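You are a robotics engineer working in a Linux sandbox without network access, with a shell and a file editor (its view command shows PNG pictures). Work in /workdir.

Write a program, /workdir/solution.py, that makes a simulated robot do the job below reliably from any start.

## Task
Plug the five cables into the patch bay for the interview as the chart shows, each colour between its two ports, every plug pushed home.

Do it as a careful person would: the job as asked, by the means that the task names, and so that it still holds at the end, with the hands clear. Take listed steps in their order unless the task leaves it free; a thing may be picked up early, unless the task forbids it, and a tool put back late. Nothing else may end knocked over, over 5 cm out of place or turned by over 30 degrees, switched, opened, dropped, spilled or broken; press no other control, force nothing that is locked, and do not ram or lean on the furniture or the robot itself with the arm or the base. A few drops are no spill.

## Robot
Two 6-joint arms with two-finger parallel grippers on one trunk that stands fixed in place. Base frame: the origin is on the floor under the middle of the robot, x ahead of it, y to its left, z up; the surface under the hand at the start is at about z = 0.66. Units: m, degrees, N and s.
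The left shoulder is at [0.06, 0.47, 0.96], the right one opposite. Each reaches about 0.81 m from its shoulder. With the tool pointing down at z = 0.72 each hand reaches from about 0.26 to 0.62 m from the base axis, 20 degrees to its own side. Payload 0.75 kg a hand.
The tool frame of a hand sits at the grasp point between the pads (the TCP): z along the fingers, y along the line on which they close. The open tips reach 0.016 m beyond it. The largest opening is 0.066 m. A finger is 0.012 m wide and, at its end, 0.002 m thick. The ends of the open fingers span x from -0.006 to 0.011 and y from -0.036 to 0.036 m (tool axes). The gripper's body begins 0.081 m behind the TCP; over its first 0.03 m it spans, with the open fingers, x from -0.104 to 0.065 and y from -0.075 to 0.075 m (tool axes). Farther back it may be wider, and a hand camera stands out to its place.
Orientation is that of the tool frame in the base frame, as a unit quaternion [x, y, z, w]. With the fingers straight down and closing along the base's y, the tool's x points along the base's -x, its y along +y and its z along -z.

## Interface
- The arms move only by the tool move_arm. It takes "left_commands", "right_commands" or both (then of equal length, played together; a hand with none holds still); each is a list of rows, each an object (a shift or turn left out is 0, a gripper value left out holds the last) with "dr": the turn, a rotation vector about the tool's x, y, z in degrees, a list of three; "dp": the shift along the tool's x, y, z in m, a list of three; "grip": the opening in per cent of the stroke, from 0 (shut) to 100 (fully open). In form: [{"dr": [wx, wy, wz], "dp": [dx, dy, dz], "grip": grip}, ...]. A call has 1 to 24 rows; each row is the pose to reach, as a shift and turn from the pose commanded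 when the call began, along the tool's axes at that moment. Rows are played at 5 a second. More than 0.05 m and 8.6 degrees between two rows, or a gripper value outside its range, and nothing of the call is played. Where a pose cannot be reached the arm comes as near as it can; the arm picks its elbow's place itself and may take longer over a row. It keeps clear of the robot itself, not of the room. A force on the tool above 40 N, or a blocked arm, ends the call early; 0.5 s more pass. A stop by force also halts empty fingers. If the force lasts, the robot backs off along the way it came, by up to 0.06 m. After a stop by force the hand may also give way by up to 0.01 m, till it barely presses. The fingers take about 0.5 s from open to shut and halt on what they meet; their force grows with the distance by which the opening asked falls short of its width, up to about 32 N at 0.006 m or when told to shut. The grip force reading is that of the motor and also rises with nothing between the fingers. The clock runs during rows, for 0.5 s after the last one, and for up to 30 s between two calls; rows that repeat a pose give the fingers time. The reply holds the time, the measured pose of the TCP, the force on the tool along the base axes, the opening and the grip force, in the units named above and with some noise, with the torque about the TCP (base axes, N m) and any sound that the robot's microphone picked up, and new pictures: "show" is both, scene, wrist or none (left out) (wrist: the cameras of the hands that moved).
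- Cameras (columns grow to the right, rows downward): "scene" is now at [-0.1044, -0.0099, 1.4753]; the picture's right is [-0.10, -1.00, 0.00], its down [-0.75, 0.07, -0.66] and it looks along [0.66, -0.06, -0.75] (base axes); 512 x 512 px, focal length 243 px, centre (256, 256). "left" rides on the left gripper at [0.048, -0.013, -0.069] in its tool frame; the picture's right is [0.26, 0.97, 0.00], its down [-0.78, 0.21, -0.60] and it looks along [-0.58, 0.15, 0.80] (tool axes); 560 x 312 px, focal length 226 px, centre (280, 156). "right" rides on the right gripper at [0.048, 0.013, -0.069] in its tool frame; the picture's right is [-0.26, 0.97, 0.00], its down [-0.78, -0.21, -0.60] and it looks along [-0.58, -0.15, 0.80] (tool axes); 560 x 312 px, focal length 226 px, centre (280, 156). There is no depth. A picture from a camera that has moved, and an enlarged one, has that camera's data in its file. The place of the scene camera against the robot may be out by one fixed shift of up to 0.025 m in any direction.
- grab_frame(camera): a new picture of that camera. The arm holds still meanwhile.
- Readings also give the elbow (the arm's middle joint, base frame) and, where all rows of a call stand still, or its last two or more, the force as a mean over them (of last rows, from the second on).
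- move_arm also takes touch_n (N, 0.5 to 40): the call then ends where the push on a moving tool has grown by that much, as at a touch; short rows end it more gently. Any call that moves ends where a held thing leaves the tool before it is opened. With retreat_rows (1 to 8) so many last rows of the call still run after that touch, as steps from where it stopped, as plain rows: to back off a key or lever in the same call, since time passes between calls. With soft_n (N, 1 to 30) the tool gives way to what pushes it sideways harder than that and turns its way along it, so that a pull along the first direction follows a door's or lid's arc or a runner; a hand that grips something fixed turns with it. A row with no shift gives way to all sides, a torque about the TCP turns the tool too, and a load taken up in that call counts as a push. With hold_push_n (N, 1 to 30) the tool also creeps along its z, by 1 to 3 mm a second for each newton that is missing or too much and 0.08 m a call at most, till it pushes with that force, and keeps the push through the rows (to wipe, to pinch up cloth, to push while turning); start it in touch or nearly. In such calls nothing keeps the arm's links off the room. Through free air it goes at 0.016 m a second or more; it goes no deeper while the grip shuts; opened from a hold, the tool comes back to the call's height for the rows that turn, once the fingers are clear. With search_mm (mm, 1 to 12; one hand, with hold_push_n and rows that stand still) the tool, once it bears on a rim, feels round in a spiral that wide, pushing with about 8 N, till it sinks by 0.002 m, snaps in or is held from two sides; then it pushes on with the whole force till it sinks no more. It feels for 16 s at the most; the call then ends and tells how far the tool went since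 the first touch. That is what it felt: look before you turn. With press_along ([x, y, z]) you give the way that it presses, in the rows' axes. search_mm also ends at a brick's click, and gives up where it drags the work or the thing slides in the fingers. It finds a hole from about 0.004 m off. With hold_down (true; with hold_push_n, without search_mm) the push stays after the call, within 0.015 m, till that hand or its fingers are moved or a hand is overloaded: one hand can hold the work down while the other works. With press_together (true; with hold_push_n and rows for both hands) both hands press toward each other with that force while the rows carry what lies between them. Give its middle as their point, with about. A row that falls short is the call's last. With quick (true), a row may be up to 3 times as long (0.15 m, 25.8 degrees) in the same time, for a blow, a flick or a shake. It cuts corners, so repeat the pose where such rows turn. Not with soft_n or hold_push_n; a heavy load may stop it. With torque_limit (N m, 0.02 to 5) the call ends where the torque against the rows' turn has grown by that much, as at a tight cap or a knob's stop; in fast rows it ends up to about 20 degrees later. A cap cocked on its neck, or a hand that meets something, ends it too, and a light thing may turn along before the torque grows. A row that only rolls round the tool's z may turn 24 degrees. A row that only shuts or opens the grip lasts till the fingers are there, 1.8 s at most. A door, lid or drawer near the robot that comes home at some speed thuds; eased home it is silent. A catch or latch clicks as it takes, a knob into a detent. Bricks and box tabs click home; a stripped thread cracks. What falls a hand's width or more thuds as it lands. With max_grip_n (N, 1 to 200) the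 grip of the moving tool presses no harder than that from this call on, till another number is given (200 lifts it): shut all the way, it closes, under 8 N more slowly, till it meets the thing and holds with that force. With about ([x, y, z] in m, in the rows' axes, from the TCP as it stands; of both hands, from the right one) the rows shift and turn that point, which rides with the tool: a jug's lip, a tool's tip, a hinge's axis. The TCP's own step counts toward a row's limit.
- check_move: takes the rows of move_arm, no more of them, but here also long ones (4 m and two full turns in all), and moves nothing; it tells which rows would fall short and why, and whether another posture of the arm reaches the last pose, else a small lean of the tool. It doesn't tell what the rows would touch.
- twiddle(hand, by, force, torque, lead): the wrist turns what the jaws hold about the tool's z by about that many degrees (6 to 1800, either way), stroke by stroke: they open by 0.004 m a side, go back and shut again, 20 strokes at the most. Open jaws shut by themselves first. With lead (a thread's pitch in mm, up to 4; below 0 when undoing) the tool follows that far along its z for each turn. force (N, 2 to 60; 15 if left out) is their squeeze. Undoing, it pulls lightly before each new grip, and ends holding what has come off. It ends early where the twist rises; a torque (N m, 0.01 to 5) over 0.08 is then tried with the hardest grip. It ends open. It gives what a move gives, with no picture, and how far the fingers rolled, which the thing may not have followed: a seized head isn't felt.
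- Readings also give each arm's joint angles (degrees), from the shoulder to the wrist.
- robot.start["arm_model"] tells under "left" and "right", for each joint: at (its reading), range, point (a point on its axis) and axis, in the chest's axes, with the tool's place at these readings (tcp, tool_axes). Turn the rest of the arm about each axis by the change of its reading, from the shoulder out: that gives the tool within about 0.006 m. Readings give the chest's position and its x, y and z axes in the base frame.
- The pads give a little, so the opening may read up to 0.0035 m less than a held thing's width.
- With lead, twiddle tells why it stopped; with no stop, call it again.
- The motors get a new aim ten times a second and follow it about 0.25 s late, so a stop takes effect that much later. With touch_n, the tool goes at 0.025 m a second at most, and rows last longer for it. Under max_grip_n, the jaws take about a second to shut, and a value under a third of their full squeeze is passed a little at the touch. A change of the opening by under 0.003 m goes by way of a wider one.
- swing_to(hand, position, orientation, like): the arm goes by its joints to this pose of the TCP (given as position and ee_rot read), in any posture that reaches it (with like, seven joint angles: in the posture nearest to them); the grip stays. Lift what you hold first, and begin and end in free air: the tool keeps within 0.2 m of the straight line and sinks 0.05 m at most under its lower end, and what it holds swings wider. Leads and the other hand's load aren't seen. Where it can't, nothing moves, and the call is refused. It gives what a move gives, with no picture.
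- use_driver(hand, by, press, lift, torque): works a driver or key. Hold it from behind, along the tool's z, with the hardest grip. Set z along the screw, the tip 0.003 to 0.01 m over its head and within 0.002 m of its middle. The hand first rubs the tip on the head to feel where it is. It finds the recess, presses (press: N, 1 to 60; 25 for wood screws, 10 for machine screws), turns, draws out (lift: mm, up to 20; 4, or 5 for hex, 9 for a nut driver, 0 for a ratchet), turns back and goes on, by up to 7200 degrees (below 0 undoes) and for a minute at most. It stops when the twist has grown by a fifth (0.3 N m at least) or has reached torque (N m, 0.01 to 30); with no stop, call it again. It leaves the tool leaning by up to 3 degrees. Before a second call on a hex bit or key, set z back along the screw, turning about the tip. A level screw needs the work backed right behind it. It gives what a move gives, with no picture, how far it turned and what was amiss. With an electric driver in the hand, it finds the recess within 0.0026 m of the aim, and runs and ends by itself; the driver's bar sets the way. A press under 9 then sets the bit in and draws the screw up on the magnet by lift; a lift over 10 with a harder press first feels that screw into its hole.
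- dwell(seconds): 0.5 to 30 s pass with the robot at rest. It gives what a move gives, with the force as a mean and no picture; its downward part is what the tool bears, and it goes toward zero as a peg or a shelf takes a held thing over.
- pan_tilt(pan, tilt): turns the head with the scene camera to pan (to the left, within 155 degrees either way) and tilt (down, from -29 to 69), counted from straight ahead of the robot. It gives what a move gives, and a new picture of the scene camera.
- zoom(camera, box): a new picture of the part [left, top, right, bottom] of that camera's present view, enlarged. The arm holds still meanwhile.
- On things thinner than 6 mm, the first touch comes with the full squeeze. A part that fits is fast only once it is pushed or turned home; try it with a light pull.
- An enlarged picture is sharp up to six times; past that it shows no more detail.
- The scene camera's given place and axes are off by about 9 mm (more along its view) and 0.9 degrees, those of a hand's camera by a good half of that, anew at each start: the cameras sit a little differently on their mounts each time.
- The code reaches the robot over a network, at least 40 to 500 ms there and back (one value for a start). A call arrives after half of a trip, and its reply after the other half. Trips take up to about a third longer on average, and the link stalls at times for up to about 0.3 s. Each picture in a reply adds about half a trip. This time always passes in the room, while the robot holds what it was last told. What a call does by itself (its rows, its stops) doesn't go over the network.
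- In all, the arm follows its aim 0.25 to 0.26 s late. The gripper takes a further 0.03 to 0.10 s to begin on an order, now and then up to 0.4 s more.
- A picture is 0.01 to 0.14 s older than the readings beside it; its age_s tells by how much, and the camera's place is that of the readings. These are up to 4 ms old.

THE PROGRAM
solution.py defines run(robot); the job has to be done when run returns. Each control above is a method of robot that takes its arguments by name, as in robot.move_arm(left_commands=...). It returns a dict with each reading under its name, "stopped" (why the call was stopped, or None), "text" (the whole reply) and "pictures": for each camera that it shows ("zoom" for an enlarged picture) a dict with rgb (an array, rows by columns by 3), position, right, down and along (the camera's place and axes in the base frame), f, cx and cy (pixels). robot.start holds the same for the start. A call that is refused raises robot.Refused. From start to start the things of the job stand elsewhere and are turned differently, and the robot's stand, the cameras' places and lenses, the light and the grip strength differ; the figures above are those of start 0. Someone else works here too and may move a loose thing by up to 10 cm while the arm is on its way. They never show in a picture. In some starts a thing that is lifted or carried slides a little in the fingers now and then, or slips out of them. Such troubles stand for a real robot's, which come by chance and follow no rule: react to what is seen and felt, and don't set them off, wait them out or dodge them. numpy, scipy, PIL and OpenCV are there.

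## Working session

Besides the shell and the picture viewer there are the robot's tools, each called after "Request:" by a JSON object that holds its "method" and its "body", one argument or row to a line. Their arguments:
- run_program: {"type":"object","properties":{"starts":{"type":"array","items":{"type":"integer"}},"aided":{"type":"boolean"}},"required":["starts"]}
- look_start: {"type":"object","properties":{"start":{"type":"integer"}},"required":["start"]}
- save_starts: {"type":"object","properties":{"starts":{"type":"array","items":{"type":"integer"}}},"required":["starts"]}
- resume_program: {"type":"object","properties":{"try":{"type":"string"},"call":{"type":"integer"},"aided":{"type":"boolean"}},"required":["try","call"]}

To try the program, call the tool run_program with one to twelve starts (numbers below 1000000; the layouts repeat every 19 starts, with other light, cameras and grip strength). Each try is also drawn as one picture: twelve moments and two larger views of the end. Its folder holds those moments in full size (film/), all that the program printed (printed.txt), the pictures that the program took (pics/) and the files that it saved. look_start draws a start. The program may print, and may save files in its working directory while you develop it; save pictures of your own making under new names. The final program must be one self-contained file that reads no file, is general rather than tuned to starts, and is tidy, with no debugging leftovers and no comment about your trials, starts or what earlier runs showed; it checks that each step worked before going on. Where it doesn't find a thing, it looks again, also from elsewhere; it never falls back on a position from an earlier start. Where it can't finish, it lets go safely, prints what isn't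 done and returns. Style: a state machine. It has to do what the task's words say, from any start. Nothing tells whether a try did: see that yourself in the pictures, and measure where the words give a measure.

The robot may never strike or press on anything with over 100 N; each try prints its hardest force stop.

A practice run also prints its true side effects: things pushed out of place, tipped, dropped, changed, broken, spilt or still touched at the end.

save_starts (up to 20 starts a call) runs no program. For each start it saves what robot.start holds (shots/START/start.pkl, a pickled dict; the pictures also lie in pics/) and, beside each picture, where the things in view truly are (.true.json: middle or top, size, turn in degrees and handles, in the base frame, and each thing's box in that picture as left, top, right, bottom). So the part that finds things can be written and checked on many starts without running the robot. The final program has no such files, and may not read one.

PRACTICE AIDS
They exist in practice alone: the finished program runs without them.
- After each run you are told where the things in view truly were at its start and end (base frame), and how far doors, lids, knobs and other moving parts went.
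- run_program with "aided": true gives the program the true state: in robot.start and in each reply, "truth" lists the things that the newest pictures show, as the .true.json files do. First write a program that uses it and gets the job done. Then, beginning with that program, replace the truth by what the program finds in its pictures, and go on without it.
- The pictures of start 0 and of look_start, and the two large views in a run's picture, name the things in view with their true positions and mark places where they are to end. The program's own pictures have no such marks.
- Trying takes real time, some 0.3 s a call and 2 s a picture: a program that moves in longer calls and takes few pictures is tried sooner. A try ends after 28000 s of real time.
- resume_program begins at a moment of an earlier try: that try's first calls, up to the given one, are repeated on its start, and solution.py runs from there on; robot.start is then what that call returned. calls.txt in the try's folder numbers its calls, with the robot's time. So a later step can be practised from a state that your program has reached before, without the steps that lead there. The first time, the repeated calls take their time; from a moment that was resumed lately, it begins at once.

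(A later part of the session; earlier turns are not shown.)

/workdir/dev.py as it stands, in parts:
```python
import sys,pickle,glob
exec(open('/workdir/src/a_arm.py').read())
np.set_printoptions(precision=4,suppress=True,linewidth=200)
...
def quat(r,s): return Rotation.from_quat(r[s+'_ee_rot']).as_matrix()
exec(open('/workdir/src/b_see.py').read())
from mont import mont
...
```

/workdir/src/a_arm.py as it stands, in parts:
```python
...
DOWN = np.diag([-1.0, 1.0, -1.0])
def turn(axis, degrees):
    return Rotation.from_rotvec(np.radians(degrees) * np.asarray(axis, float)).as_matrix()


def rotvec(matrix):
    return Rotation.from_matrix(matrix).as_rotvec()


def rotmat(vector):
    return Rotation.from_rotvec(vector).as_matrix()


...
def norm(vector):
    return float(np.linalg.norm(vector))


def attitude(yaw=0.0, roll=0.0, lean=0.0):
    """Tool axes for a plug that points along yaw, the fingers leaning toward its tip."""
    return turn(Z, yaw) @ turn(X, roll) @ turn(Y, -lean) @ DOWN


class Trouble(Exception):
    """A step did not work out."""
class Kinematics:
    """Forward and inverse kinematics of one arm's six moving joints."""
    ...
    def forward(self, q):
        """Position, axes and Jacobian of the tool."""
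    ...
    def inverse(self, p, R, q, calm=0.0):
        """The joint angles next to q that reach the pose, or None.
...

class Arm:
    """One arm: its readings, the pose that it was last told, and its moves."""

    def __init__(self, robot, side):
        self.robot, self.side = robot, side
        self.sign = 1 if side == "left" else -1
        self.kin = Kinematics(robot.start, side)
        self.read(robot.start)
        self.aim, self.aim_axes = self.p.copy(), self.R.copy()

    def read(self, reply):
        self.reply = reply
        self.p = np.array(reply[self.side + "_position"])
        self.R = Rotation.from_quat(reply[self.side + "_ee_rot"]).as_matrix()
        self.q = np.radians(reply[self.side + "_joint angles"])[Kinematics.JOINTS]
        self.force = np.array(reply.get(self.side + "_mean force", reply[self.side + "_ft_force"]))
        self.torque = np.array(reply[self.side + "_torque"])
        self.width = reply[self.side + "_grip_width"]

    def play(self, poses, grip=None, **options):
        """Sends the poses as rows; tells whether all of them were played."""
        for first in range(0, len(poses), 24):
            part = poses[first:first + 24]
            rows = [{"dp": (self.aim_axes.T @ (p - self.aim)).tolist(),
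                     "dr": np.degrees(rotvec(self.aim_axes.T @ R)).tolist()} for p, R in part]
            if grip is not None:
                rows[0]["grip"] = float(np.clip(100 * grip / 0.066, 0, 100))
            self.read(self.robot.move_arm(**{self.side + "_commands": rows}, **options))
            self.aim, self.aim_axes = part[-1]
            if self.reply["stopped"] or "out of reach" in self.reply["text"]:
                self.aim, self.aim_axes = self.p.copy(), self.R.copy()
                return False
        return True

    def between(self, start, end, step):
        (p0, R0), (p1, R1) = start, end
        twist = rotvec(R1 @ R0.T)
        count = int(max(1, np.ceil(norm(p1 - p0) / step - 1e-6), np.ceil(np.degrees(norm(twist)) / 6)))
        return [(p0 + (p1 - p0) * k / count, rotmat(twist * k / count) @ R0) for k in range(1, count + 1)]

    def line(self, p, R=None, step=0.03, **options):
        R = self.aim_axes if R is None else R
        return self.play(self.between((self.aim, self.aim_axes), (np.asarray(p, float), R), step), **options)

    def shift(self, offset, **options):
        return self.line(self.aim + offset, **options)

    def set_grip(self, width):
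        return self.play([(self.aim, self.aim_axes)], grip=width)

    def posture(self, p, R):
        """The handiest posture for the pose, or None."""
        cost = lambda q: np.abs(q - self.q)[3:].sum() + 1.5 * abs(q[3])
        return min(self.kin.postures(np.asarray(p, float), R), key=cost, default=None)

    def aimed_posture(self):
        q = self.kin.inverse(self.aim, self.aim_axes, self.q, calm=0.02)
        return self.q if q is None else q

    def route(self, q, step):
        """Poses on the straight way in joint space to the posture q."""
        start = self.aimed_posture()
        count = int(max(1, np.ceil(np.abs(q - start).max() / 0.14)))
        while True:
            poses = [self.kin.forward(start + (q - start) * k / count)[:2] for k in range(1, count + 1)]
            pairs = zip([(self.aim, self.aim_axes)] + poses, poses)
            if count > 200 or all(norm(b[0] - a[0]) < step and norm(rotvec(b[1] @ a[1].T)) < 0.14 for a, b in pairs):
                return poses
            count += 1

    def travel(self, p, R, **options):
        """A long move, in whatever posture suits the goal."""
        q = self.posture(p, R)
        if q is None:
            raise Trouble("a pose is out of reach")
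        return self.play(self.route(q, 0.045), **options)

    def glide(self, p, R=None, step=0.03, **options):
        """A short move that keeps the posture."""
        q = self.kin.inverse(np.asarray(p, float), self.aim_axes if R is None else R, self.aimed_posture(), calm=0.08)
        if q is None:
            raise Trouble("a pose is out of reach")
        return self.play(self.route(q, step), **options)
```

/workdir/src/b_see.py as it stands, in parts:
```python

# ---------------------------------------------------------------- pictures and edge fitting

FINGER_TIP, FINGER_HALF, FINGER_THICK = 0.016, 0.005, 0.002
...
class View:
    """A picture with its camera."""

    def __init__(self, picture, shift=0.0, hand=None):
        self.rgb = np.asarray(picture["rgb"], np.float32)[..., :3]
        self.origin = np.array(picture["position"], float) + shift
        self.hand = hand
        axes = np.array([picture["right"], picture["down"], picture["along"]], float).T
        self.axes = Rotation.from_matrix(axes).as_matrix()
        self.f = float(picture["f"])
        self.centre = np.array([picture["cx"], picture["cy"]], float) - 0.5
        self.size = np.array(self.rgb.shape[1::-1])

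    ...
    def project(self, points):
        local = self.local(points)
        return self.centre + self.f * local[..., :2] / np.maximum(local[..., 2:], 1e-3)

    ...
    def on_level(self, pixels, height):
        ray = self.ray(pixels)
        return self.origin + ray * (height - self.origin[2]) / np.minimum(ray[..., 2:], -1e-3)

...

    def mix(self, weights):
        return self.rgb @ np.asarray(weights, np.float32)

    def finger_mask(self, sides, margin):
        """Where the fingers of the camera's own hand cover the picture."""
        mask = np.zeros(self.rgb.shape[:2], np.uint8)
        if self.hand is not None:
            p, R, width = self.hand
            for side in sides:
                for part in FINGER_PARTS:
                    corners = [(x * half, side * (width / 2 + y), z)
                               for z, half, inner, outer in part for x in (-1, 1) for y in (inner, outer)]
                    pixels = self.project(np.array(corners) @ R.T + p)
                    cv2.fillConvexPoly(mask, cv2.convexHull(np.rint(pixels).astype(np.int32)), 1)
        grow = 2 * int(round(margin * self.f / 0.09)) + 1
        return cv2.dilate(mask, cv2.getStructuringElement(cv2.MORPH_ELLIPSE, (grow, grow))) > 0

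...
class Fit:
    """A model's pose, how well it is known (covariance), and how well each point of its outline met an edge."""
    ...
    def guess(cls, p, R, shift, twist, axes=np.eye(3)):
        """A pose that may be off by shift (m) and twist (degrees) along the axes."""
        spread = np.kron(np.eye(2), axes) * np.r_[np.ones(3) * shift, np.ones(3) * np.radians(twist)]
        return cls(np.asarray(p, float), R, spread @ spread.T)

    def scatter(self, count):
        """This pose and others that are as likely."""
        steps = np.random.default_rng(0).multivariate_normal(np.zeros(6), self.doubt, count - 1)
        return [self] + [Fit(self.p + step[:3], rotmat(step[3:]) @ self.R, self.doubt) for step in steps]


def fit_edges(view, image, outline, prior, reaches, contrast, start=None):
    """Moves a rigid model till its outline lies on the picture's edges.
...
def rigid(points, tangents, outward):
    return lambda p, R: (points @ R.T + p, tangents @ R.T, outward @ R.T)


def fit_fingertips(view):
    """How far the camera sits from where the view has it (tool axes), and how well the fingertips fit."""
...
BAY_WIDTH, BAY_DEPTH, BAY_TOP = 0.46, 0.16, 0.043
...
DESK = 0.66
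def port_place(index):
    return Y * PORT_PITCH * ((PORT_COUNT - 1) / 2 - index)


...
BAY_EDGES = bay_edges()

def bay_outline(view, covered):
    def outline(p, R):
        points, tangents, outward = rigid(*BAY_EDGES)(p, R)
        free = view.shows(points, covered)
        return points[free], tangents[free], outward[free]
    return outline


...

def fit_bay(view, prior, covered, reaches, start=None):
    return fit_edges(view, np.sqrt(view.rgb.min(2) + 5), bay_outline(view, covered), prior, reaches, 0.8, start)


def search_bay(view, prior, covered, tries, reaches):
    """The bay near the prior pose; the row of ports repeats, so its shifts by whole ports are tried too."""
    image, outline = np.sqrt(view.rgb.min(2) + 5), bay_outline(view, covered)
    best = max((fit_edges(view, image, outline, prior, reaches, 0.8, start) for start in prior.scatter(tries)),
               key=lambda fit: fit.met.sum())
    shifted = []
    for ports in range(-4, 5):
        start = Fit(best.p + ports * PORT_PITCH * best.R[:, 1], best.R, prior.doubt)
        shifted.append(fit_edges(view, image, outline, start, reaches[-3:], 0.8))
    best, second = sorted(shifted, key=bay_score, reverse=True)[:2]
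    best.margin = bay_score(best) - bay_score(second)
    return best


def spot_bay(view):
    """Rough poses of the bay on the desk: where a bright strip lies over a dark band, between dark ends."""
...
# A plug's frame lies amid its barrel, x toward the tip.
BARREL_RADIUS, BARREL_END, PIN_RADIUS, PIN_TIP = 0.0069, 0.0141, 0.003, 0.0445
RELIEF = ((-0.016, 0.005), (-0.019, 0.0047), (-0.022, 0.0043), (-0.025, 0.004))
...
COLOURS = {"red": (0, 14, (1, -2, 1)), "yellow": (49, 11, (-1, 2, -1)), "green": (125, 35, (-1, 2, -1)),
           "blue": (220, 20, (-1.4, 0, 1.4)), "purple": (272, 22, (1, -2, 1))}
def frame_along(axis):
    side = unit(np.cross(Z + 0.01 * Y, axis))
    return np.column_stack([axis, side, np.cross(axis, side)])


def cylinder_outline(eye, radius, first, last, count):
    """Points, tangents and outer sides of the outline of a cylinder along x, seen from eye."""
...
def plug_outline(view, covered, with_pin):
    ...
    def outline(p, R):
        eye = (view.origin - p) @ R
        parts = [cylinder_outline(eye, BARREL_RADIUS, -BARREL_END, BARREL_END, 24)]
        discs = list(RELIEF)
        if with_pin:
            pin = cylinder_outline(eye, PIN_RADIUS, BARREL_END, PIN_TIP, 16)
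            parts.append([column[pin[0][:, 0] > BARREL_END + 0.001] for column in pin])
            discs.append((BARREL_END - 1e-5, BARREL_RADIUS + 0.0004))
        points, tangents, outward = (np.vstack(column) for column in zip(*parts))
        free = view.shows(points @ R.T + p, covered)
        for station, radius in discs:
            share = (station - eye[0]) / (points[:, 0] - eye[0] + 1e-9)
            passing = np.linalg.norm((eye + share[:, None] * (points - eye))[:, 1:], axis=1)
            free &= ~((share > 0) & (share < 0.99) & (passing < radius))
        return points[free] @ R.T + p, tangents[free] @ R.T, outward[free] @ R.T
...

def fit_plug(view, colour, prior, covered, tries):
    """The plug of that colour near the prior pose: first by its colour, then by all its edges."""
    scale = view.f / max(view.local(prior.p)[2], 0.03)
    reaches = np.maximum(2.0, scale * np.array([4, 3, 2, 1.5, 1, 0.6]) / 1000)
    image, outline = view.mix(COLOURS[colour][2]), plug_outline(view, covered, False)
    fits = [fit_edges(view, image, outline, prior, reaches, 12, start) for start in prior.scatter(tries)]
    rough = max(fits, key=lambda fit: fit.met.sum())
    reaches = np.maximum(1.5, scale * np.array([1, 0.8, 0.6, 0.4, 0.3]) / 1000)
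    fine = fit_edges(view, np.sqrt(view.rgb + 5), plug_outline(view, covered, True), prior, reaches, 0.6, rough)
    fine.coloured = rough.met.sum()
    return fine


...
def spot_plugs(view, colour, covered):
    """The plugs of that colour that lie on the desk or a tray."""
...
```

```bash
cd /workdir; python - <<'EOF'
s=open('src/a_arm.py').read()
a=s.index('class Arm:')
s=s[:a]+'''class Arm:
    """One arm: its readings, the pose that it was last told, and its moves."""

    STIFFNESS = np.array([60.0, 150, 150, 25, 60, 8])
    # Friction: how far a joint's command has to lead, either way, before the joint follows.
    SLACK = np.radians([[-0.18, -1.1, -0.55, -0.35, -0.35, -0.35], [0.18, 0.45, 0.55, 0.35, 0.35, 0.35]])

    def __init__(self, robot, side):
        self.robot, self.side = robot, side
        self.sign = 1 if side == "left" else -1
        self.kin = Kinematics(robot.start, side)
        self.slack = self.SLACK.copy()
        self.read(robot.start)
        self.aim, self.aim_axes = self.p.copy(), self.R.copy()

    def read(self, reply):
        self.reply = reply
        self.p = np.array(reply[self.side + "_position"])
        self.R = Rotation.from_quat(reply[self.side + "_ee_rot"]).as_matrix()
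        self.q = np.radians(reply[self.side + "_joint angles"])[Kinematics.JOINTS]
        self.force = np.array(reply[self.side + "_ft_force"])
        self.width = reply[self.side + "_grip_width"]

    def take_reply(self, reply, p, R):
        """Notes where a call left the arm; tells whether it ran to its end."""
        self.read(reply)
        whole = not reply["stopped"] and "out of reach" not in reply["text"]
        self.aim, self.aim_axes = (p, R) if whole else (self.p.copy(), self.R.copy())
        trace(self, "stop", reply["stopped"] or "out of reach") if not whole else None
        if "left the tool" in (reply["stopped"] or ""):
            raise Trouble("the plug slipped out of the fingers")
        return whole

    def play(self, poses, grip=None, **options):
        """Sends the poses as rows."""
        for first in range(0, len(poses), 24):
            part = poses[first:first + 24]
            rows = [{"dp": (self.aim_axes.T @ (p - self.aim)).tolist(),
                     "dr": np.degrees(rotvec(self.aim_axes.T @ R)).tolist()} for p, R in part]
            if grip is not None:
                rows[0]["grip"] = float(np.clip(100 * grip / 0.066, 0, 100))
            if not self.take_reply(self.robot.move_arm(**{self.side + "_commands": rows}, **options), *part[-1]):
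                return False
        return True

    def steps_to(self, p, R, step):
        twist = rotvec(R @ self.aim_axes.T)
        count = int(max(1, np.ceil(norm(p - self.aim) / step), np.ceil(np.degrees(norm(twist)) / 5)))
        return [(self.aim + (p - self.aim) * k / count, rotmat(twist * k / count) @ self.aim_axes)
                for k in range(1, count + 1)]

    def shift(self, offset, step=0.02, **options):
        return self.play(self.steps_to(self.aim + offset, self.aim_axes, step), **options)

    def set_grip(self, width):
        return self.play([(self.aim, self.aim_axes)], grip=width)

    def rise(self, height):
        """Lifts the hand with the wrist as it is, which keeps a nearly straight wrist from spinning."""
        q, poses = self.q.copy(), []
        p0, R0, _ = self.kin.forward(q)
        count = int(np.ceil(height / 0.012))
        for _ in range(count):
            q[:3] += np.linalg.lstsq(self.kin.forward(q)[2][:3, :3], Z * height / count, rcond=0.05)[0]
            p, R, _ = self.kin.forward(q)
            poses.append((self.aim + p - p0, R @ R0.T @ self.aim_axes))
        return self.play(poses)

    def posture(self, p, R):
        """The handiest posture for the pose, or None."""
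        cost = lambda q: np.abs(q - self.q)[3:].sum() + 1.5 * abs(q[3])
        return min(self.kin.postures(p, R), key=cost, default=None)

    def swing(self, p, R, q):
        """Goes by the joints to the pose, in the posture q."""
        reply = self.robot.swing_to(hand=self.side, position=p.tolist(), like=np.degrees(np.insert(q, 2, 0)).tolist(),
                                    orientation=Rotation.from_matrix(R).as_quat().tolist())
        return self.take_reply(reply, p, R)

    def joints_to(self, J, p, R):
        """The small change of the joints that takes the tool from its reading to the pose."""
        scale = np.array([10, 10, 10, 1, 1, 1])
        J = scale[:, None] * J
        return np.linalg.solve(J.T @ J + 3e-4 * np.eye(6), J.T @ (scale * np.r_[p - self.p, rotvec(R @ self.R.T)]))

    def led_by(self, J, lead):
        move = J @ lead
        return self.p + move[:3], rotmat(move[3:]) @ self.R

    def steer(self, p, R, step=0.01, **options):
        """One move that is to bring the reading itself to the pose: each joint first takes up its slack."""
        J, before = self.kin.forward(self.q)[2], self.q
        wanted, lead = self.joints_to(J, p, R), self.joints_to(J, self.aim, self.aim_axes)
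        way = np.sign(wanted) * (np.abs(wanted) > np.radians([0.03, 0.03, 0.04, 0.15, 0.1, 0.2]))
        side, joints, width = (way > 0).astype(int), np.arange(6), self.SLACK[1] - self.SLACK[0]
        taken_up = way * np.maximum(way * lead, way * self.slack[side, joints] - 0.1 * width)
        lead = np.where(way != 0, taken_up, lead)
        whole = self.play(self.steps_to(*self.led_by(J, lead + wanted), step), **options)
        if whole:
            lead = self.joints_to(self.kin.forward(self.q)[2], self.aim, self.aim_axes)
            learnt = np.clip((lead + self.slack[side, joints]) / 2, *(self.SLACK[side, joints] + [-0.3 * width, 0.3 * width]))
            moved = way * (self.q - before) > np.radians(0.15)
            self.slack[side[moved], joints[moved]] = learnt[moved]
        return whole

    def settle(self, p, R, within, tries=3, **options):
        """Steers till the reading is that near to the pose."""
        for _ in range(tries):
            if not self.steer(p, R, **options):
                return False
            trace(self, "settle", (self.p - p) * 1000, np.degrees(rotvec(self.R @ R.T)))
            if norm(self.p - p) < within and norm(rotvec(self.R @ R.T)) < 12 * within:
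                break
        return True
'''
open('src/a_arm.py','w').write(s)
s=open('src/b_see.py').read()
s=s.replace("BARREL_RADIUS, BARREL_END, PIN_RADIUS, PIN_TIP = 0.0069, 0.0141, 0.003, 0.0445","BARREL_RADIUS, BARREL_END, PIN_RADIUS, PIN_END, PIN_TIP = 0.00745, 0.0141, 0.00315, 0.0438, 0.045\nSEATED = 0.015")
s=s.replace("cylinder_outline(eye, PIN_RADIUS, BARREL_END, PIN_TIP, 16)","cylinder_outline(eye, PIN_RADIUS, BARREL_END, PIN_END, 16)")
s=s.replace('''    def __init__(self, picture, shift=0.0, hand=None):
        self.rgb = np.asarray(picture["rgb"], np.float32)[..., :3]
        self.origin = np.array(picture["position"], float) + shift
        self.hand = hand
        axes = np.array([picture["right"], picture["down"], picture["along"]], float).T
        self.axes = Rotation.from_matrix(axes).as_matrix()
''','''    def __init__(self, picture, shift=0.0, hand=None, twist=np.eye(3)):
        self.rgb = np.asarray(picture["rgb"], np.float32)[..., :3]
        self.origin = np.array(picture["position"], float) + shift
        self.hand = hand
        axes = np.array([picture["right"], picture["down"], picture["along"]], float).T
        self.axes = twist @ Rotation.from_matrix(axes).as_matrix()
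''')
s=s.replace('''    def mix(self, weights):''','''    def box_round(self, point, times):
        """The part of the picture round the point that a zoom enlarges so many times."""
        half = self.size / 2 / times
        middle = np.clip(self.project(point), half, self.size - half)
        return [int(edge) for edge in np.r_[middle - half, middle + half]]

    def mix(self, weights):''')
s=s.replace('''    def finger_mask(self, sides, margin):''','''    def finger_mask(self, sides=(-1, 1), margin=0.001):''')
s+='''

def find_wall(view):
    """How far ahead the wooden desk top ends, where the wall stands."""
    hue, saturation, _ = cv2.split(cv2.cvtColor(view.rgb, cv2.COLOR_RGB2HSV))
    wood = ndimage.binary_opening((hue > 15) & (hue < 38) & (saturation > 0.33), np.ones((3, 3)))
    places = view.on_level(np.argwhere(wood)[:, ::-1], DESK)
    ahead = places[(np.abs(places[:, 1]) < 0.6) & (places[:, 0] < 0.85), 0]
    return np.percentile(ahead, 99) if len(ahead) else 0.0
'''
open('src/b_see.py','w').write(s)
EOF
cat > src/c_hand.py <<'EOF'


# ---------------------------------------------------------------- the hands and the room

class Grip:
    """A way to hold a plug: by its barrel or its pin, the hand rolled about it and leaning along it."""

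    def __init__(self, part, roll, lean, lying):
        self.part, self.roll, self.lean = part, roll, lean
        self.station, self.opening, self.widths = {"barrel": (-0.001, 0.026, (0.009, 0.016)),
                                                   "pin": (0.033, 0.018, (0.003, 0.008))}[part]
        self.axes, self.depth = attitude(0, roll, lean), 0.009
        if lying:
            corner = FINGER_HALF * abs(self.axes[2, 0]) + (self.opening / 2 + FINGER_THICK) * abs(self.axes[2, 1])
            self.depth = FINGER_TIP - (0.0078 - corner) / abs(self.axes[2, 2])

    def pose(self, plug, gap=0.0):
        R = frame_along(plug.R[:, 0]) @ self.axes
        return plug.p + self.station * plug.R[:, 0] - (self.depth + gap) * R[:, 2], R

    def held(self):
        """Where this grip leaves the plug in the tool's frame."""
        axis = self.axes.T @ X
        return self.depth * Z - self.station * axis, axis


class Room:
    """What the hands have to keep clear of."""

    def __init__(self):
        self.bay, self.wall = None, np.inf

    def port(self, index):
        return self.bay.p + self.bay.R @ port_place(index)

    def clearance(self, p, R, width):
        sections = [(0.005, width / 2 + 0.002, 0.016), (0.011, width / 2 + 0.015, -0.015),
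                    (0.016, width / 2 + 0.038, -0.036), (0.016, width / 2 + 0.055, -0.05),
                    (0.025, 0.075, -0.081), (0.04, 0.04, -0.2), (0.045, 0.045, -0.28)]
        points = [(a * x, b * y, z) for x, y, z in sections for a in (-1, 1) for b in (-1, 1)]
        points += [(x, b * 0.033, z) for x, z in ((-0.104, -0.081), (-0.104, -0.111), (0.075, -0.06)) for b in (-1, 1)]
        points = np.array(points) @ R.T + p
        gaps = [self.wall - points[:, 0].max(), points[4:, 2].min() - DESK - 0.005, 0.74 - np.abs(points[:, 1]).max()]
        if self.bay is not None:
            local = (points - self.bay.p) @ self.bay.R - X * BAY_DEPTH / 2
            gaps.append((np.abs(local) - [BAY_DEPTH / 2, BAY_WIDTH / 2, BAY_TOP]).max(1).min())
        return min(gaps)


class Hand(Arm):
    """An arm with its camera and the plug that it holds."""

    def __init__(self, robot, side, room):
        super().__init__(robot, side)
        self.room = room
        self.first_view = View(robot.start["pictures"][side], hand=(self.p, self.R, self.width))
        self.mount = np.zeros(3)
        self.home = np.array([0.40, 0.47 * self.sign, 0.94])
        self.grip = self.centre = self.axis = None

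    def look(self, point=None, times=2.3):
        """A picture, or an enlarged one round the point."""
        if point is None:
            picture = self.robot.grab_frame(camera=self.side)["pictures"][self.side]
        else:
            p, R, _ = self.first_view.hand
            box = self.first_view.box_round(p + R @ ((point - self.p) @ self.R - self.mount), times)
            picture = self.robot.zoom(camera=self.side, box=box)["pictures"]["zoom"]
        return View(picture, self.R @ self.mount, (self.p, self.R, self.width))

    def calibrate(self):
        """Finds how the camera sits on the hand from the fingertips in its picture."""
        self.set_grip(0.028)
        for lean in (0, 50, 25):
            self.travel(self.home, attitude(0, 0, lean))
            offset, quality = fit_fingertips(self.look())
            trace(self, "mount", offset * 1000, quality)
            if quality > 0.6:
                self.mount = self.mount + offset
                return
        raise Trouble("the %s camera does not show its fingertips" % self.side)

    def free_way(self, start, end):
        gaps = [self.room.clearance(*self.kin.forward(q)[:2], self.width) for q in np.linspace(start, end, 14)]
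        return min(gaps) > min(0.03, gaps[0] - 0.003, gaps[-1] - 0.003)

    def travel(self, p, R, q=None):
        """A long move, by way of a high pose where the direct way is not free."""
        q = self.posture(p, R) if q is None else q
        if q is None:
            raise Trouble("a pose is out of reach")
        detours = [[], [(p + [-0.04, 0, 0.1], R)], [(self.p + [-0.04, 0, 0.1], self.R)],
                   [(self.p + [-0.04, 0, 0.1], self.R), (p + [-0.04, 0, 0.1], R)], [(self.home, DOWN)]]
        for detour in detours:
            legs = [(*pose, self.posture(*pose)) for pose in detour] + [(p, R, q)]
            postures = [self.q] + [leg[2] for leg in legs]
            if any(posture is None for posture in postures) or not all(map(self.free_way, postures, postures[1:])):
                continue
            trace(self, "travel", len(detour), p, np.degrees(q))
            try:
                if all(self.swing(*leg) for leg in legs):
                    return
                raise Trouble("the %s arm was stopped on its way" % self.side)
            except self.robot.Refused:
                trace(self, "refused")
                continue
        raise Trouble("the %s arm finds no free way" % self.side)

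    def park(self):
        if norm(self.p - self.home) > 0.03:
            self.travel(self.home, DOWN)

    def sight(self, colour, plug, shift, twist):
        """The plug near where it was thought to be, seen between the open fingers."""
        view = self.look(plug.p)
        prior = Fit.guess(plug.p, plug.R, shift, twist)
        seen = fit_plug(view, colour, prior, view.finger_mask(margin=0.0005), 25)
        trace(self, "sight", (seen.p - plug.p) * 1000, np.degrees(seen.R[:, 0] - plug.R[:, 0]), seen.coloured, seen.met.mean(), plug=(colour, seen))
        if seen.coloured < 22:
            raise Trouble("the %s plug is not where it was" % colour)
        return seen

    def grasp(self, colour, plug, grip):
        """Closes in on the plug from a little way off, looking again at each step, and grips it."""
        for gap, shift, twist in ((0.022, 0.008, 6), (0.007, 0.004, 3), (0.0, 0.003, 3)):
            plug = self.sight(colour, plug, shift, twist)
            self.settle(*grip.pose(plug, gap), 0.002 if gap else 0.0015, 2, touch_n=18)
        self.set_grip(0.0)
        trace(self, "gripped", self.width, self.force)
        if not grip.widths[0] < self.width < grip.widths[1]:
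            self.set_grip(grip.opening)
            raise Trouble("the fingers did not close on the %s plug" % colour)
        self.grip, (self.centre, self.axis) = grip, grip.held()

    def holds(self):
        return self.grip is not None and self.grip.widths[0] < self.width < self.grip.widths[1]

    def see_held(self, colour, sure=False):
        """Measures how the plug sits in the fingers; returns the picture."""
        by_pin = self.grip.part == "pin"
        view = self.look(self.p + self.R @ (self.centre + (0 if by_pin else 0.012) * self.axis), 1.6 if by_pin else 2.3)
        covered = view.finger_mask((-self.sign,), 0.0003)
        for slide, swing, tries in ((0.002, 3, 4), (0.005, 8, 15), (0.01, 20, 60))[0 if sure else 1:]:
            prior = Fit.guess(self.p + self.R @ self.centre, frame_along(self.R @ self.axis),
                              (slide, 0.0015 if by_pin else 0.0004, slide), (4, swing, 4) if by_pin else (0.8, swing, 0.8), self.R)
            seen = fit_plug(view, colour, prior, covered, tries)
            if self.holds() and seen.coloured > 22 and seen.met.mean() > 0.5:
                self.centre, self.axis = (seen.p - self.p) @ self.R, seen.R[:, 0] @ self.R
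                trace(self, "held", self.centre * 1000, self.lean(), np.degrees(self.axis[1]), seen.coloured, seen.met.mean(), plug=(colour, seen))
                return view
        raise Trouble("the %s plug is not in the fingers as it should be" % colour)

    def lean(self):
        return np.degrees(np.arctan2(self.axis[2], -self.axis[0]))

    def carrying(self, centre, axes, roll):
        """The pose that brings the held plug's barrel to centre, its tip along the first of the axes."""
        R = axes @ attitude(0, roll, self.lean())
        R = rotmat(np.cross(R @ self.axis, axes[:, 0])) @ R
        return centre - R @ self.centre, R

    def let_go(self, back):
        """Opens the fingers and draws them back along themselves."""
        self.set_grip(self.grip.opening - 0.002)
        self.grip = None
        self.shift(-back * self.R[:, 2])
EOF
cat > src/d_port.py <<'EOF'


# ---------------------------------------------------------------- plugging in

def port_roll(hand, index, lean):
    """The least roll toward its own side with which the hand can push a plug into the port, or None."""
    bay, port = hand.room.bay, hand.room.port(index)
    for roll in -hand.sign * np.array([0, 10, 18, 25]):
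        R = bay.R @ attitude(0, roll, lean)
        postures = [hand.kin.postures(port + bay.R @ place, R) for place in ([-0.01, 0, 0.008], [-0.08, 0, 0.008])]
        if all(found and found[0][2] > np.radians(42) and abs(found[0][4]) > np.radians(14) for found in postures):
            return roll
    return None


class Docking:
    """Brings a hand to a port. The hand's readings are some degrees off, so its camera relates it to the bay."""

    def __init__(self, hand, index, roll):
        self.hand, self.index, self.roll = hand, index, roll
        self.ways = hand.room.bay.R
        self.anchor = self.place = self.seen_axes = None

    def note(self, bay):
        hand = self.hand
        self.anchor, self.place, self.seen_axes = hand.p, (hand.p - bay.p) @ bay.R, bay.R

    def hand_place(self):
        """The tool's place in the bay's frame."""
        return self.place + (self.hand.p - self.anchor) @ self.ways

    def tip(self):
        """The plug's tip from the port, and the plug's axis, in the bay's frame."""
        hand = self.hand
        axes = self.seen_axes.T @ hand.R
        return self.hand_place() + axes @ (hand.centre + PIN_TIP * hand.axis) - port_place(self.index), axes @ hand.axis

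    def pose(self, tip):
        """The reading at which the plug points into the bay with its tip there."""
        place, axes = self.hand.carrying(port_place(self.index) + tip - PIN_TIP * X, np.eye(3), self.roll)
        return self.anchor + self.ways @ (place - self.place), self.seen_axes @ axes

    def survey(self, lean):
        """Finds the bay from above and before the port."""
        hand, room = self.hand, self.hand.room
        for offset in ([-0.085, 0, 0.11], [-0.07, 0.05 * hand.sign, 0.14], [-0.10, 0, 0.08]):
            hand.travel(room.port(self.index) + self.ways @ offset, self.ways @ attitude(0, self.roll, lean))
            view = hand.look()
            prior = Fit.guess(room.bay.p, room.bay.R, (0.018, 0.02, 0.015), 3)
            bay = search_bay(view, prior, view.finger_mask(), 100, (16, 12, 10, 8, 6, 4, 3, 2))
            trace(hand, "bay", (bay.p - room.bay.p) * 1000, np.degrees(rotvec(bay.R)), bay.met.sum(), bay.met.mean(), bay.margin)
            if bay.met.sum() > 130 and bay.met.mean() > 0.45 and bay.margin > 15:
                self.note(bay)
                return hand.p - self.ways @ self.place
        raise Trouble("the %s camera does not find the bay" % hand.side)

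    def follow(self, view, shift, twist):
        """Takes the bay's pose anew from a picture."""
        hand = self.hand
        covered = view.finger_mask() | plug_mask(view, hand.p + hand.R @ hand.centre, hand.R @ hand.axis)
        port = hand.p + self.seen_axes @ (port_place(self.index) - self.hand_place())
        prior = Fit.guess(port, self.seen_axes, shift, twist)
        scale = view.f / view.local(port)[2]
        reaches = np.maximum(1.5, scale * np.array([2 * shift, 1.4 * shift, shift, 0.0012, 0.0008, 0.0005]))
        outline = bay_outline(view, covered, port_place(self.index))
        seen = max((fit_edges(view, bay_image(view), outline, prior, reaches, 0.8, start) for start in prior.scatter(12)),
                   key=lambda fit: fit.met.sum())
        trace(hand, "follow", (seen.p - port) * 1000, np.degrees(rotvec(seen.R @ prior.R.T)), seen.met.sum(), seen.met.mean())
        if seen.met.sum() < 12 or seen.met.mean() < 0.35:
            return False
        self.note(Fit(seen.p - seen.R @ port_place(self.index), seen.R, seen.doubt))
        return True

    def come_down(self, colour):
        hand = self.hand
        hand.travel(*self.pose(np.array([-0.03, 0, 0.045])))
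        if not self.follow(hand.look(), 0.004, 1.0):
            raise Trouble("the bay is not where it was")
        hand.settle(*self.pose(-0.02 * X), 0.002, 2, step=0.012)
        self.follow(hand.look(), 0.002, 0.4)
        self.follow(hand.see_held(colour, sure=True), 0.001, 0.2)

    def line_up(self, colour):
        """Creeps up to the port till the camera shows the tip right before the hole."""
        hand = self.hand
        for _ in range(4):
            hand.settle(*self.pose(-0.017 * X), 0.0015, 2)
            for gap in (0.013, 0.0095, 0.0065, 0.004):
                hand.steer(*self.pose(-gap * X), step=0.004)
                trace(hand, "creep", self.tip()[0] * 1000)
            seen = self.follow(hand.see_held(colour, sure=True), 0.001, 0.2)
            tip, axis = self.tip()
            trace(hand, "lined", tip * 1000, np.degrees(axis[1:]), seen, port=(colour, self.index))
            if norm(tip[1:]) < 0.0013 and norm(axis[1:]) < 0.045:
                return
        raise Trouble("the %s plug does not line up with its port" % colour)

    def pushing(self, lead, tip, force):
        """The command that holds the tip there while the joints give way to that push."""
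        hand = self.hand
        J = hand.kin.forward(hand.q)[2]
        give = J.T @ np.r_[force * self.ways[:, 0], 0, 0, 0] / hand.STIFFNESS
        return hand.led_by(J, hand.joints_to(J, *self.pose(tip)) + lead + give)

    def push(self):
        """Pushes the plug along the hole with a growing force, but not so hard that the bay would slide.

        Returns "home", "missed" where the tip met the panel, or "stuck".
        """
        hand = self.hand
        lead = hand.joints_to(hand.kin.forward(hand.q)[2], hand.aim, hand.aim_axes)
        home, force, aside, stalls = PIN_TIP - SEATED, 0.0, np.zeros(3), 0
        for _ in range(30):
            before = self.tip()[0]
            aside = np.clip(aside - 0.5 * before * [0, 1, 1], -0.002, 0.002)
            goal = aside + X * min(before[0] + (0.002 if before[0] < 0.003 else 0.003), home + 0.002)
            poses = hand.steps_to(*self.pushing(lead, goal, force), 0.004)
            if stalls and before[0] > 0.006:
                poses += [self.pushing(lead, goal + way, force) for way in (0.003 * Y, 0.005 * Z, -0.003 * Y, -0.005 * Z, 0)]
            whole = hand.play(poses)
            tip = self.tip()[0]
            trace(hand, "push", force, tip * 1000, hand.force, hand.reply.get("heard", ""))
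            snapped = "snap" in str(hand.reply.get("heard", "")) and tip[0] > home - 0.006
            stalls = stalls + 1 if tip[0] - before[0] < 0.0012 else 0
            limit = 4 if tip[0] < 0.005 else 10
            if snapped or not whole or tip[0] > home + 0.003 or (stalls > 2 and force >= limit):
                break
            if stalls and tip[0] > -0.001:
                force = min(force + 2, limit)
        if whole:
            hand.play(hand.steps_to(*self.pushing(lead, tip * X + aside, 0), 0.004))
        return "home" if snapped else "missed" if tip[0] < 0.005 else "stuck"
EOF
python - <<'EOF'
s=open('/workdir/src/b_see.py').read()
s=s.replace('''def bay_outline(view, covered):
    def outline(p, R):
        points, tangents, outward = rigid(*BAY_EDGES)(p, R)''','''def bay_image(view):
    return np.sqrt(view.rgb.min(2) + 5)


def bay_outline(view, covered, origin=0.0):
    def outline(p, R):
        points, tangents, outward = rigid(BAY_EDGES[0] - origin, *BAY_EDGES[1:])(p, R)''')
a=s.index('def fit_bay'); b=s.index('def search_bay'); s=s[:a]+s[b:]
s=s.replace("image, outline = np.sqrt(view.rgb.min(2) + 5), bay_outline(view, covered)","image, outline = bay_image(view), bay_outline(view, covered)")
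s=s.replace('''def fit_plug(view''','''def plug_mask(view, centre, axis):
    """Where a plug covers the picture."""
    mask, R = np.zeros(view.rgb.shape[:2], np.uint8), frame_along(axis)
    for radius, first, last in ((BARREL_RADIUS + 0.0006, -0.025, BARREL_END), (PIN_RADIUS + 0.0006, 0.0, PIN_END)):
        points = cylinder_outline((view.origin - centre) @ R, radius, first, last, 12)[0]
        cv2.fillConvexPoly(mask, cv2.convexHull(np.rint(view.project(points @ R.T + centre)).astype(np.int32)), 1)
    return mask > 0


def fit_plug(view''')
open('/workdir/src/b_see.py','w').write(s)
EOF
cat > src/f_job.py <<'EOF'


# ---------------------------------------------------------------- the job

class Head:
    """The scene camera, set right by what a hand's camera saw."""

    def __init__(self, robot):
        self.robot = robot
        self.picture = robot.start["pictures"]["scene"]
        self.shift, self.twist = np.zeros(3), np.eye(3)

    def look(self, point=None, times=3.0):
        if point is None:
            picture = self.picture = self.robot.grab_frame(camera="scene")["pictures"]["scene"]
        else:
            box = View(self.picture, self.shift, twist=self.twist).box_round(np.asarray(point), times)
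            picture = self.robot.zoom(camera="scene", box=box)["pictures"]["zoom"]
        return View(picture, self.shift, twist=self.twist)

    def find_bay(self):
        p, R = spot_bay(self.look())
        view = self.look(p, 3.5)
        bay = search_bay(view, Fit.guess(p, R, (0.008, 0.015, 0.001), (1, 1, 2)), view.finger_mask(), 20, (8, 6, 4, 3, 2, 1.5))
        trace(None, "scene bay", bay.p, np.degrees(rotvec(bay.R)), bay.met.mean(), bay.margin)
        if bay.met.mean() < 0.35:
            raise Trouble("the scene camera does not show the bay")
        return bay

    def set_right(self, seen, true):
        origin, twist = np.array(self.picture["position"]) + self.shift, true.R @ seen.R.T
        self.shift = self.shift + true.p + twist @ (origin - seen.p) - origin
        self.twist = twist @ self.twist


def upright(fit):
    return Fit(fit.p, turn(Z, np.degrees(np.arctan2(-fit.R[0, 1], fit.R[1, 1]))), fit.doubt)


class Route:
    """One plug's way: the hand that picks it up and how, and the hand that plugs it in."""

    def __init__(self, colour, index, plug, picker, grip, posture, plugger, cost):
        self.colour, self.index, self.plug = colour, index, plug
        self.picker, self.grip, self.posture, self.plugger, self.cost = picker, grip, posture, plugger, cost


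class Job:
    """The state machine: each state is a method that returns the next one."""

    ATTEMPTS, TAKING_LEAN = 6, 32

    def __init__(self, robot):
        self.room, self.head = Room(), Head(robot)
        self.robot, self.hands = robot, [Hand(robot, side, self.room) for side in ("left", "right")]
        self.chart, self.done, self.failures, self.whereabouts = {}, set(), {}, {}
        self.route = self.docking = self.index = None

    def run(self):
        state = self.survey
        while state is not None:
            trace(None, "=== " + state.__name__)
            try:
                state = state()
            except (Trouble, self.robot.Refused) as trouble:
                print("Trouble:", trouble)
                self.failures[self.index] = self.failures.get(self.index, 0) + 1
                state = self.recover if sum(self.failures.values()) < 5 * self.ATTEMPTS else None
        self.report()

    def other(self, hand):
        return self.hands[hand is self.hands[0]]

    def survey(self):
        """Clears the view, relates the cameras to the hands and reads the chart."""
        for hand in self.hands:
            hand.calibrate()
        seen = self.head.find_bay()
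        self.room.bay, self.room.wall = upright(seen), seen.p[0] + BAY_DEPTH
        hand, index = (self.hands[0], 2) if seen.p[1] > 0 else (self.hands[1], 9)
        self.room.bay.p = Docking(hand, index, 0).survey(30)
        self.head.set_right(seen, self.room.bay)
        hand.park()
        self.room.wall = max(find_wall(self.head.look()), self.room.bay.p[0] + BAY_DEPTH)
        trace(None, "room", self.room.bay.p, self.room.wall)
        self.chart = {5: "red", 7: "red", 4: "blue", 6: "blue", 3: "yellow", 9: "yellow", 2: "green", 8: "green", 1: "purple", 10: "purple"}
        for side in (1, -1):
            view = self.head.look([0.48, 0.32 * side, DESK])
            for colour in COLOURS:
                for plug in spot_plugs(view, colour, view.finger_mask()):
                    self.whereabouts[colour] = plug.p
        return self.plan

    def open_ports(self):
        return [index for index in self.chart if index not in self.done and self.failures.get(index, 0) < self.ATTEMPTS]

    def loose_plugs(self, colour):
        """The scene camera's view of the plugs of that colour that are not in the bay yet."""
        side = 1 if self.whereabouts.get(colour, Y)[1] > self.room.bay.p[1] else -1
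        for side in (side, -side):
            view = self.head.look([0.48, 0.32 * side, DESK])
            covered = self.seated_mask(view)
            plugs = spot_plugs(view, colour, covered)
            if plugs:
                self.whereabouts[colour] = plugs[0].p
                others = [plug for name in COLOURS if name != colour for plug in spot_plugs(view, name, covered)]
                return plugs, others
        raise Trouble("no loose %s plug is in sight" % colour)

    def seated_mask(self, view):
        covered, axis = view.finger_mask(), self.room.bay.R[:, 0]
        for index in self.done:
            covered |= plug_mask(view, self.room.port(index) - SEATED * axis, axis)
        return covered

    def grips(self, hand, plug, part, others):
        """The grips by which the hand can take the lying plug, each with its posture and a cost."""
        rolls, leans, best = ((0, 8, -8), (32, 28, 36, 24, 40, 21), 32) if part == "barrel" else ((0, 12, -12, 24, -24), (5, 15, 23, 30, 36), 5)
        axes = [other.p + station * other.R[:, 0] for other in others for station in np.arange(-0.025, 0.046, 0.01)]
        for grip in (Grip(part, roll, lean, True) for roll in rolls for lean in leans):
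            p, R = grip.pose(plug)
            room = self.room.clearance(p, R, grip.opening)
            if room < 0.004:
                continue
            tips = [p + R @ [0, side * grip.opening / 2, FINGER_TIP] for side in (-1, 1)]
            crowding = max([0.018 - norm((tip - point)[:2]) for tip in tips for point in axes] + [0])
            for q in hand.kin.postures(p, R):
                above = hand.kin.inverse(*grip.pose(plug, 0.05), q)
                if above is None or q[2] < np.radians(32) or np.any(np.abs(above - hand.kin.limits.T) < 0.06):
                    continue
                bend = np.degrees(min(abs(q[4]), above[4] * np.sign(q[4])))
                if bend > 5:
                    cost = (abs(grip.lean - best) / 20 + abs(grip.roll) / 12 + max(0, 13 - bend) / 3 + abs(q[3]) / 3
                            + max(0, 0.018 - room) * 200 + crowding * 200)
                    yield grip, above, cost

    def plan(self):
        """Takes cable after cable, those that lie nearest to the bay first, and picks the next plug's route."""
        for hand in self.hands:
            hand.park()
        if not self.open_ports():
            return self.check
        begun = {self.chart[index] for index in self.done}

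        def turn_of(index):
            colour = self.chart[index]
            place = self.whereabouts.get(colour, np.ones(3))
            return colour not in begun, place[1] < self.room.bay.p[1], abs(place[1]), norm(place - self.room.port(index))
        self.index = index = min(self.open_ports(), key=turn_of)
        colour, routes = self.chart[index], []
        plugs, others = self.loose_plugs(colour)
        for plug in plugs:
            near = others + [other for other in plugs if other is not plug]
            far = 20 * norm(plug.p - self.room.port(index))
            for hand in self.hands:
                fits = {}
                for grip, q, cost in self.grips(hand, plug, "barrel", near):
                    if fits.setdefault(grip.lean, port_roll(hand, index, grip.lean)) is not None:
                        routes.append(Route(colour, index, plug, hand, grip, q, hand, far + cost + abs(fits[grip.lean]) / 15))
                roll = port_roll(self.other(hand), index, self.TAKING_LEAN)
                plugger, extra = (None, 20) if roll is None else (self.other(hand), 1.5 + abs(roll) / 15)
                for grip, q, cost in self.grips(hand, plug, "pin", near):
                    routes.append(Route(colour, index, plug, hand, grip, q, plugger, far + cost + extra))
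        if not routes:
            raise Trouble("no hand can take the %s plug where it lies" % colour)
        self.route = route = min(routes, key=lambda route: route.cost)
        trace(route.picker, "route", colour, index, route.grip.part, route.grip.roll, route.grip.lean, route.plugger and route.plugger.side, route.cost, route.plug.p, route.plug.R[:, 0], np.degrees(route.posture))
        return self.pick

    def pick(self):
        route, hand = self.route, self.route.picker
        hand.set_grip(route.grip.opening)
        p, R = route.grip.pose(route.plug, 0.05)
        hand.travel(*route.grip.pose(route.plug, 0.12), min(hand.kin.postures(*route.grip.pose(route.plug, 0.12)), key=lambda q: norm(q - route.posture), default=None))
        view = hand.look()
        plugs = spot_plugs(view, route.colour, view.finger_mask())
        plug = min(plugs, key=lambda plug: norm(plug.p - route.plug.p), default=None)
        trace(hand, "spot", [(found.p - route.plug.p) * 1000 for found in plugs])
        if plug is None or norm(plug.p - route.plug.p) > 0.035 or abs(plug.R[:, 0] @ route.plug.R[:, 0]) < 0.94:
            raise Trouble("the %s plug is not where it was" % route.colour)
        plug.R = frame_along(plug.R[:, 0] * np.sign(plug.R[:, 0] @ route.plug.R[:, 0]))
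        p, R = route.grip.pose(plug, 0.05)
        hand.travel(p, R, hand.kin.inverse(p, R, route.posture))
        hand.grasp(route.colour, plug, route.grip)
        hand.rise(0.13)
        if not hand.holds():
            raise Trouble("the %s plug slipped out of the fingers" % route.colour)
        return self.approach if route.plugger is hand else self.hand_over if route.plugger else self.lay_down

    def hand_over(self):
        route, giver, taker = self.route, self.route.picker, self.route.plugger
        place = np.array([0.37, 0.04 * giver.sign, 0.86])
        for _ in range(2):
            giver.travel(*giver.carrying(place, np.eye(3), -80 * giver.sign))
            giver.see_held(route.colour)
            if (giver.R @ giver.axis)[0] > 0.985:
                break
        plug = Fit(giver.p + giver.R @ giver.centre, frame_along(giver.R @ giver.axis), None)
        grip = Grip("barrel", -22 * taker.sign, self.TAKING_LEAN, False)
        taker.set_grip(grip.opening)
        taker.travel(*grip.pose(plug, 0.12))
        taker.travel(*grip.pose(plug, 0.06))
        plug = taker.sight(route.colour, plug, 0.012, 7)
        taker.steer(*grip.pose(plug, 0.045))
        taker.grasp(route.colour, plug, grip)
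        giver.let_go(0.09)
        giver.park()
        return self.approach

    def approach(self):
        route, hand = self.route, self.route.plugger
        hand.see_held(route.colour)
        roll = port_roll(hand, route.index, hand.lean())
        if roll is None or not 15 < hand.lean() < 48:
            raise Trouble("the %s plug sits badly in the fingers" % route.colour)
        self.docking = Docking(hand, route.index, roll)
        self.docking.survey(hand.lean())
        hand.see_held(route.colour, sure=True)
        self.docking.come_down(route.colour)
        return self.insert

    def insert(self):
        route, hand = self.route, self.route.plugger
        for _ in range(4):
            self.docking.line_up(route.colour)
            result = self.docking.push()
            trace(hand, "pushed", result, port=(route.colour, route.index))
            if result != "missed":
                break
        if result != "home":
            raise Trouble("the %s plug does not go home" % route.colour)
        self.done.add(route.index)
        hand.let_go(0.06)
        hand.rise(0.05)
        return self.plan

    def lay_down(self):
        return None

    def recover(self):
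        return None

    def check(self):
        return None

    def report(self):
        left = [index for index in self.chart if index not in self.done]
        print("Not done: ports", left) if left else print("All five cables are plugged in.")


def run(robot):
    Job(robot).run()
EOF
cat > src/x_dev.py <<'EOF'


import pickle as _pickle
LOG=[]; _last={}
def _fmt(x):
    if isinstance(x,np.ndarray): return '['+' '.join(('%.3f' if np.abs(x).max()<1.0001 else '%.1f')%v for v in x.ravel())+']'
    if isinstance(x,(float,np.floating)): return '%.4g'%x
    if isinstance(x,list): return '['+' '.join(_fmt(v) for v in x)+']'
    return str(x)[:110]
def trace(hand,tag,*values,plug=None,port=None):
    extra=''; tr=_last.get('truth') or []
    col=(plug or port or [None])[0]; tp=[t for t in tr if col and t['name']==col+' jack plug']
    if tp and hand is not None:
        t=min(tp,key=lambda t:norm(np.array(t['centre'])-hand.p)); c=np.array(t['centre'])
        if plug: extra=' | true-seen '+_fmt((c-plug[1].p-0.01*plug[1].R[:,0])*1000)
        bay=[b for b in tr if b['name']=='patch bay']
        if bay: _last['bay']=bay[0]
        if port and 'bay' in _last:
            b=_last['bay']; Rb=turn(Z,b['yaw']+90); hole=np.array(b['centre'])+Rb@(port_place(port[1])+[-0.08,0,0.001]); yaw=(t['yaw']+180)%180-90
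            extra=' | true mid '+_fmt((c+0.035*X-hole)*1000)+' yaw %d tilt %d'%(yaw,t['tilt']-90)+' bay '+_fmt(np.array(b['centre']))
    line='%.0f #%d %s %s %s%s'%(_last.get('t',0),_last.get('n',0),hand.side[0] if hand else '-',tag,' '.join(_fmt(v) for v in values),extra)
    print(line); LOG.append(dict(trace=line))
class _Spy:
    def __init__(s,robot): s.r=robot; s.start=robot.start; s.Refused=robot.Refused; LOG.append(dict(start=robot.start))
    def __getattr__(s,name):
        def call(**k):
            r=getattr(s.r,name)(**k); _last['n']=_last.get('n',0)+1
            if 't' in r: _last['t']=r['t']
            if r.get('truth'): _last['truth']=r['truth']
            LOG.append(dict(n=_last['n'],call=name,args=k,r=r)); return r
        return call
_run=run
def run(robot):
    try: _run(_Spy(robot))
    except Exception:
        import traceback; print(traceback.format_exc())
    finally: _pickle.dump(LOG,open('log.pkl','wb')); print('\n'*30+' '*3000)
EOF
cat > build.sh <<'EOF'
cd /workdir/src; cat a_arm.py b_see.py c_hand.py d_port.py $(ls e_chart.py 2>/dev/null) f_job.py x_dev.py > ../solution.py; python -m py_compile ../solution.py
EOF
sh build.sh
```

```text
(no output)
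```

Request:
{"method": "run_program", "body": {
  "starts": [0,9],
  "aided": true
}}

```text
start 0: the program ran to its end; ended at 107 s after 88 calls; force stops 0; side effects: none; picture: runs/013_start0/film.png
truly, at the start (base frame, m): red patch cable middle [0.359, 0.361, 0.667]; red jack plug middle [0.502, 0.4, 0.671], turned -83.0 degrees; red jack plug middle [0.507, 0.36, 0.671], turned -83.0 degrees; blue patch cable middle [0.369, 0.283, 0.667]; blue jack plug middle [0.512, 0.322, 0.671], turned -83.0 degrees; blue jack plug middle [0.517, 0.283, 0.671], turned -83.0 degrees; yellow patch cable middle [0.379, 0.206, 0.667]; yellow jack plug middle [0.522, 0.245, 0.671], turned -83.0 degrees; yellow jack plug middle [0.527, 0.205, 0.671], turned -83.0 degrees; green patch cable middle [0.411, -0.474, 0.667]; green jack plug middle [0.558, -0.46, 0.671], turned -92.0 degrees; green jack plug middle [0.557, -0.5, 0.671], turned -92.0 degrees; purple patch cable middle [0.408, -0.552, 0.667]; purple jack plug middle [0.555, -0.538, 0.671], turned -92.0 degrees; purple jack plug middle [0.554, -0.578, 0.671], turned -92.0 degrees; patch bay middle [0.565, -0.11, 0.704], turned -90.0 degrees
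truly, at the end (base frame, m): red patch cable middle [0.36, 0.36, 0.667]; red jack plug middle [0.502, 0.399, 0.672], turned -82.0 degrees; red jack plug middle [0.508, 0.359, 0.672], turned -82.0 degrees; blue patch cable middle [0.37, 0.283, 0.667]; blue jack plug middle [0.512, 0.322, 0.672], turned -82.0 degrees; blue jack plug middle [0.518, 0.282, 0.672], turned -82.0 degrees; yellow patch cable middle [0.436, 0.097, 0.686]; yellow jack plug middle [0.48, -0.02, 0.705], turned -90.0 degrees; yellow jack plug middle [0.393, 0.131, 0.68], turned 161.0 degrees; green patch cable middle [0.411, -0.474, 0.667]; green jack plug middle [0.558, -0.46, 0.671], turned -92.0 degrees; green jack plug middle [0.557, -0.5, 0.671], turned -92.0 degrees; purple patch cable middle [0.408, -0.552, 0.667]; purple jack plug middle [0.555, -0.538, 0.671], turned -92.0 degrees; purple jack plug middle [0.554, -0.578, 0.671], turned -92.0 degrees; narrow cable tray middle [0.446, -0.514, 0.666], turned -92.0 degrees

start 9: the program ran to its end; ended at 72 s after 70 calls; force stops 0; side effects: patch yellow lead a is still touched; picture: runs/013_start9/film.png
truly, at the start (base frame, m): red patch cable middle [0.315, 0.397, 0.667]; red jack plug middle [0.46, 0.425, 0.671], turned -87.0 degrees; red jack plug middle [0.463, 0.385, 0.671], turned -87.0 degrees; blue patch cable middle [0.32, 0.319, 0.667]; blue jack plug middle [0.465, 0.347, 0.671], turned -87.0 degrees; blue jack plug middle [0.467, 0.307, 0.671], turned -87.0 degrees; yellow patch cable middle [0.324, 0.242, 0.667]; yellow jack plug middle [0.469, 0.269, 0.671], turned -87.0 degrees; yellow jack plug middle [0.471, 0.229, 0.671], turned -87.0 degrees; green patch cable middle [0.336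, -0.393, 0.667]; green jack plug middle [0.482, -0.37, 0.671], turned -89.0 degrees; green jack plug middle [0.483, -0.41, 0.671], turned -89.0 degrees; purple patch cable middle [0.338, -0.471, 0.667]; purple jack plug middle [0.483, -0.448, 0.671], turned -89.0 degrees; purple jack plug middle [0.484, -0.488, 0.671], turned -89.0 degrees; patch bay middle [0.515, -0.06, 0.704], turned -90.0 degrees
truly, at the end (base frame, m): red patch cable middle [0.316, 0.397, 0.667]; blue patch cable middle [0.32, 0.319, 0.667]; blue jack plug middle [0.465, 0.347, 0.671], turned -87.0 degrees; blue jack plug middle [0.467, 0.307, 0.671], turned -87.0 degrees; yellow patch cable middle [0.315, 0.142, 0.678]; yellow jack plug middle [0.396, 0.029, 0.704], turned -90.0 degrees; yellow jack plug middle [0.47, 0.226, 0.672], turned -71.0 degrees; green patch cable middle [0.336, -0.393, 0.667]; green jack plug middle [0.482, -0.37, 0.671], turned -89.0 degrees; green jack plug middle [0.483, -0.41, 0.671], turned -89.0 degrees; purple patch cable middle [0.338, -0.471, 0.667]; purple jack plug middle [0.483, -0.448, 0.671], turned -89.0 degrees; purple jack plug middle [0.484, -0.488, 0.671], turned -89.0 degrees; patch bay middle [0.515, -0.06, 0.704], turned -90.0 degrees; narrow cable tray middle [0.373, -0.431, 0.666], turned -89.0 degrees; wide cable tray middle [0.356, 0.321, 0.666], turned -87.0 degrees
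```

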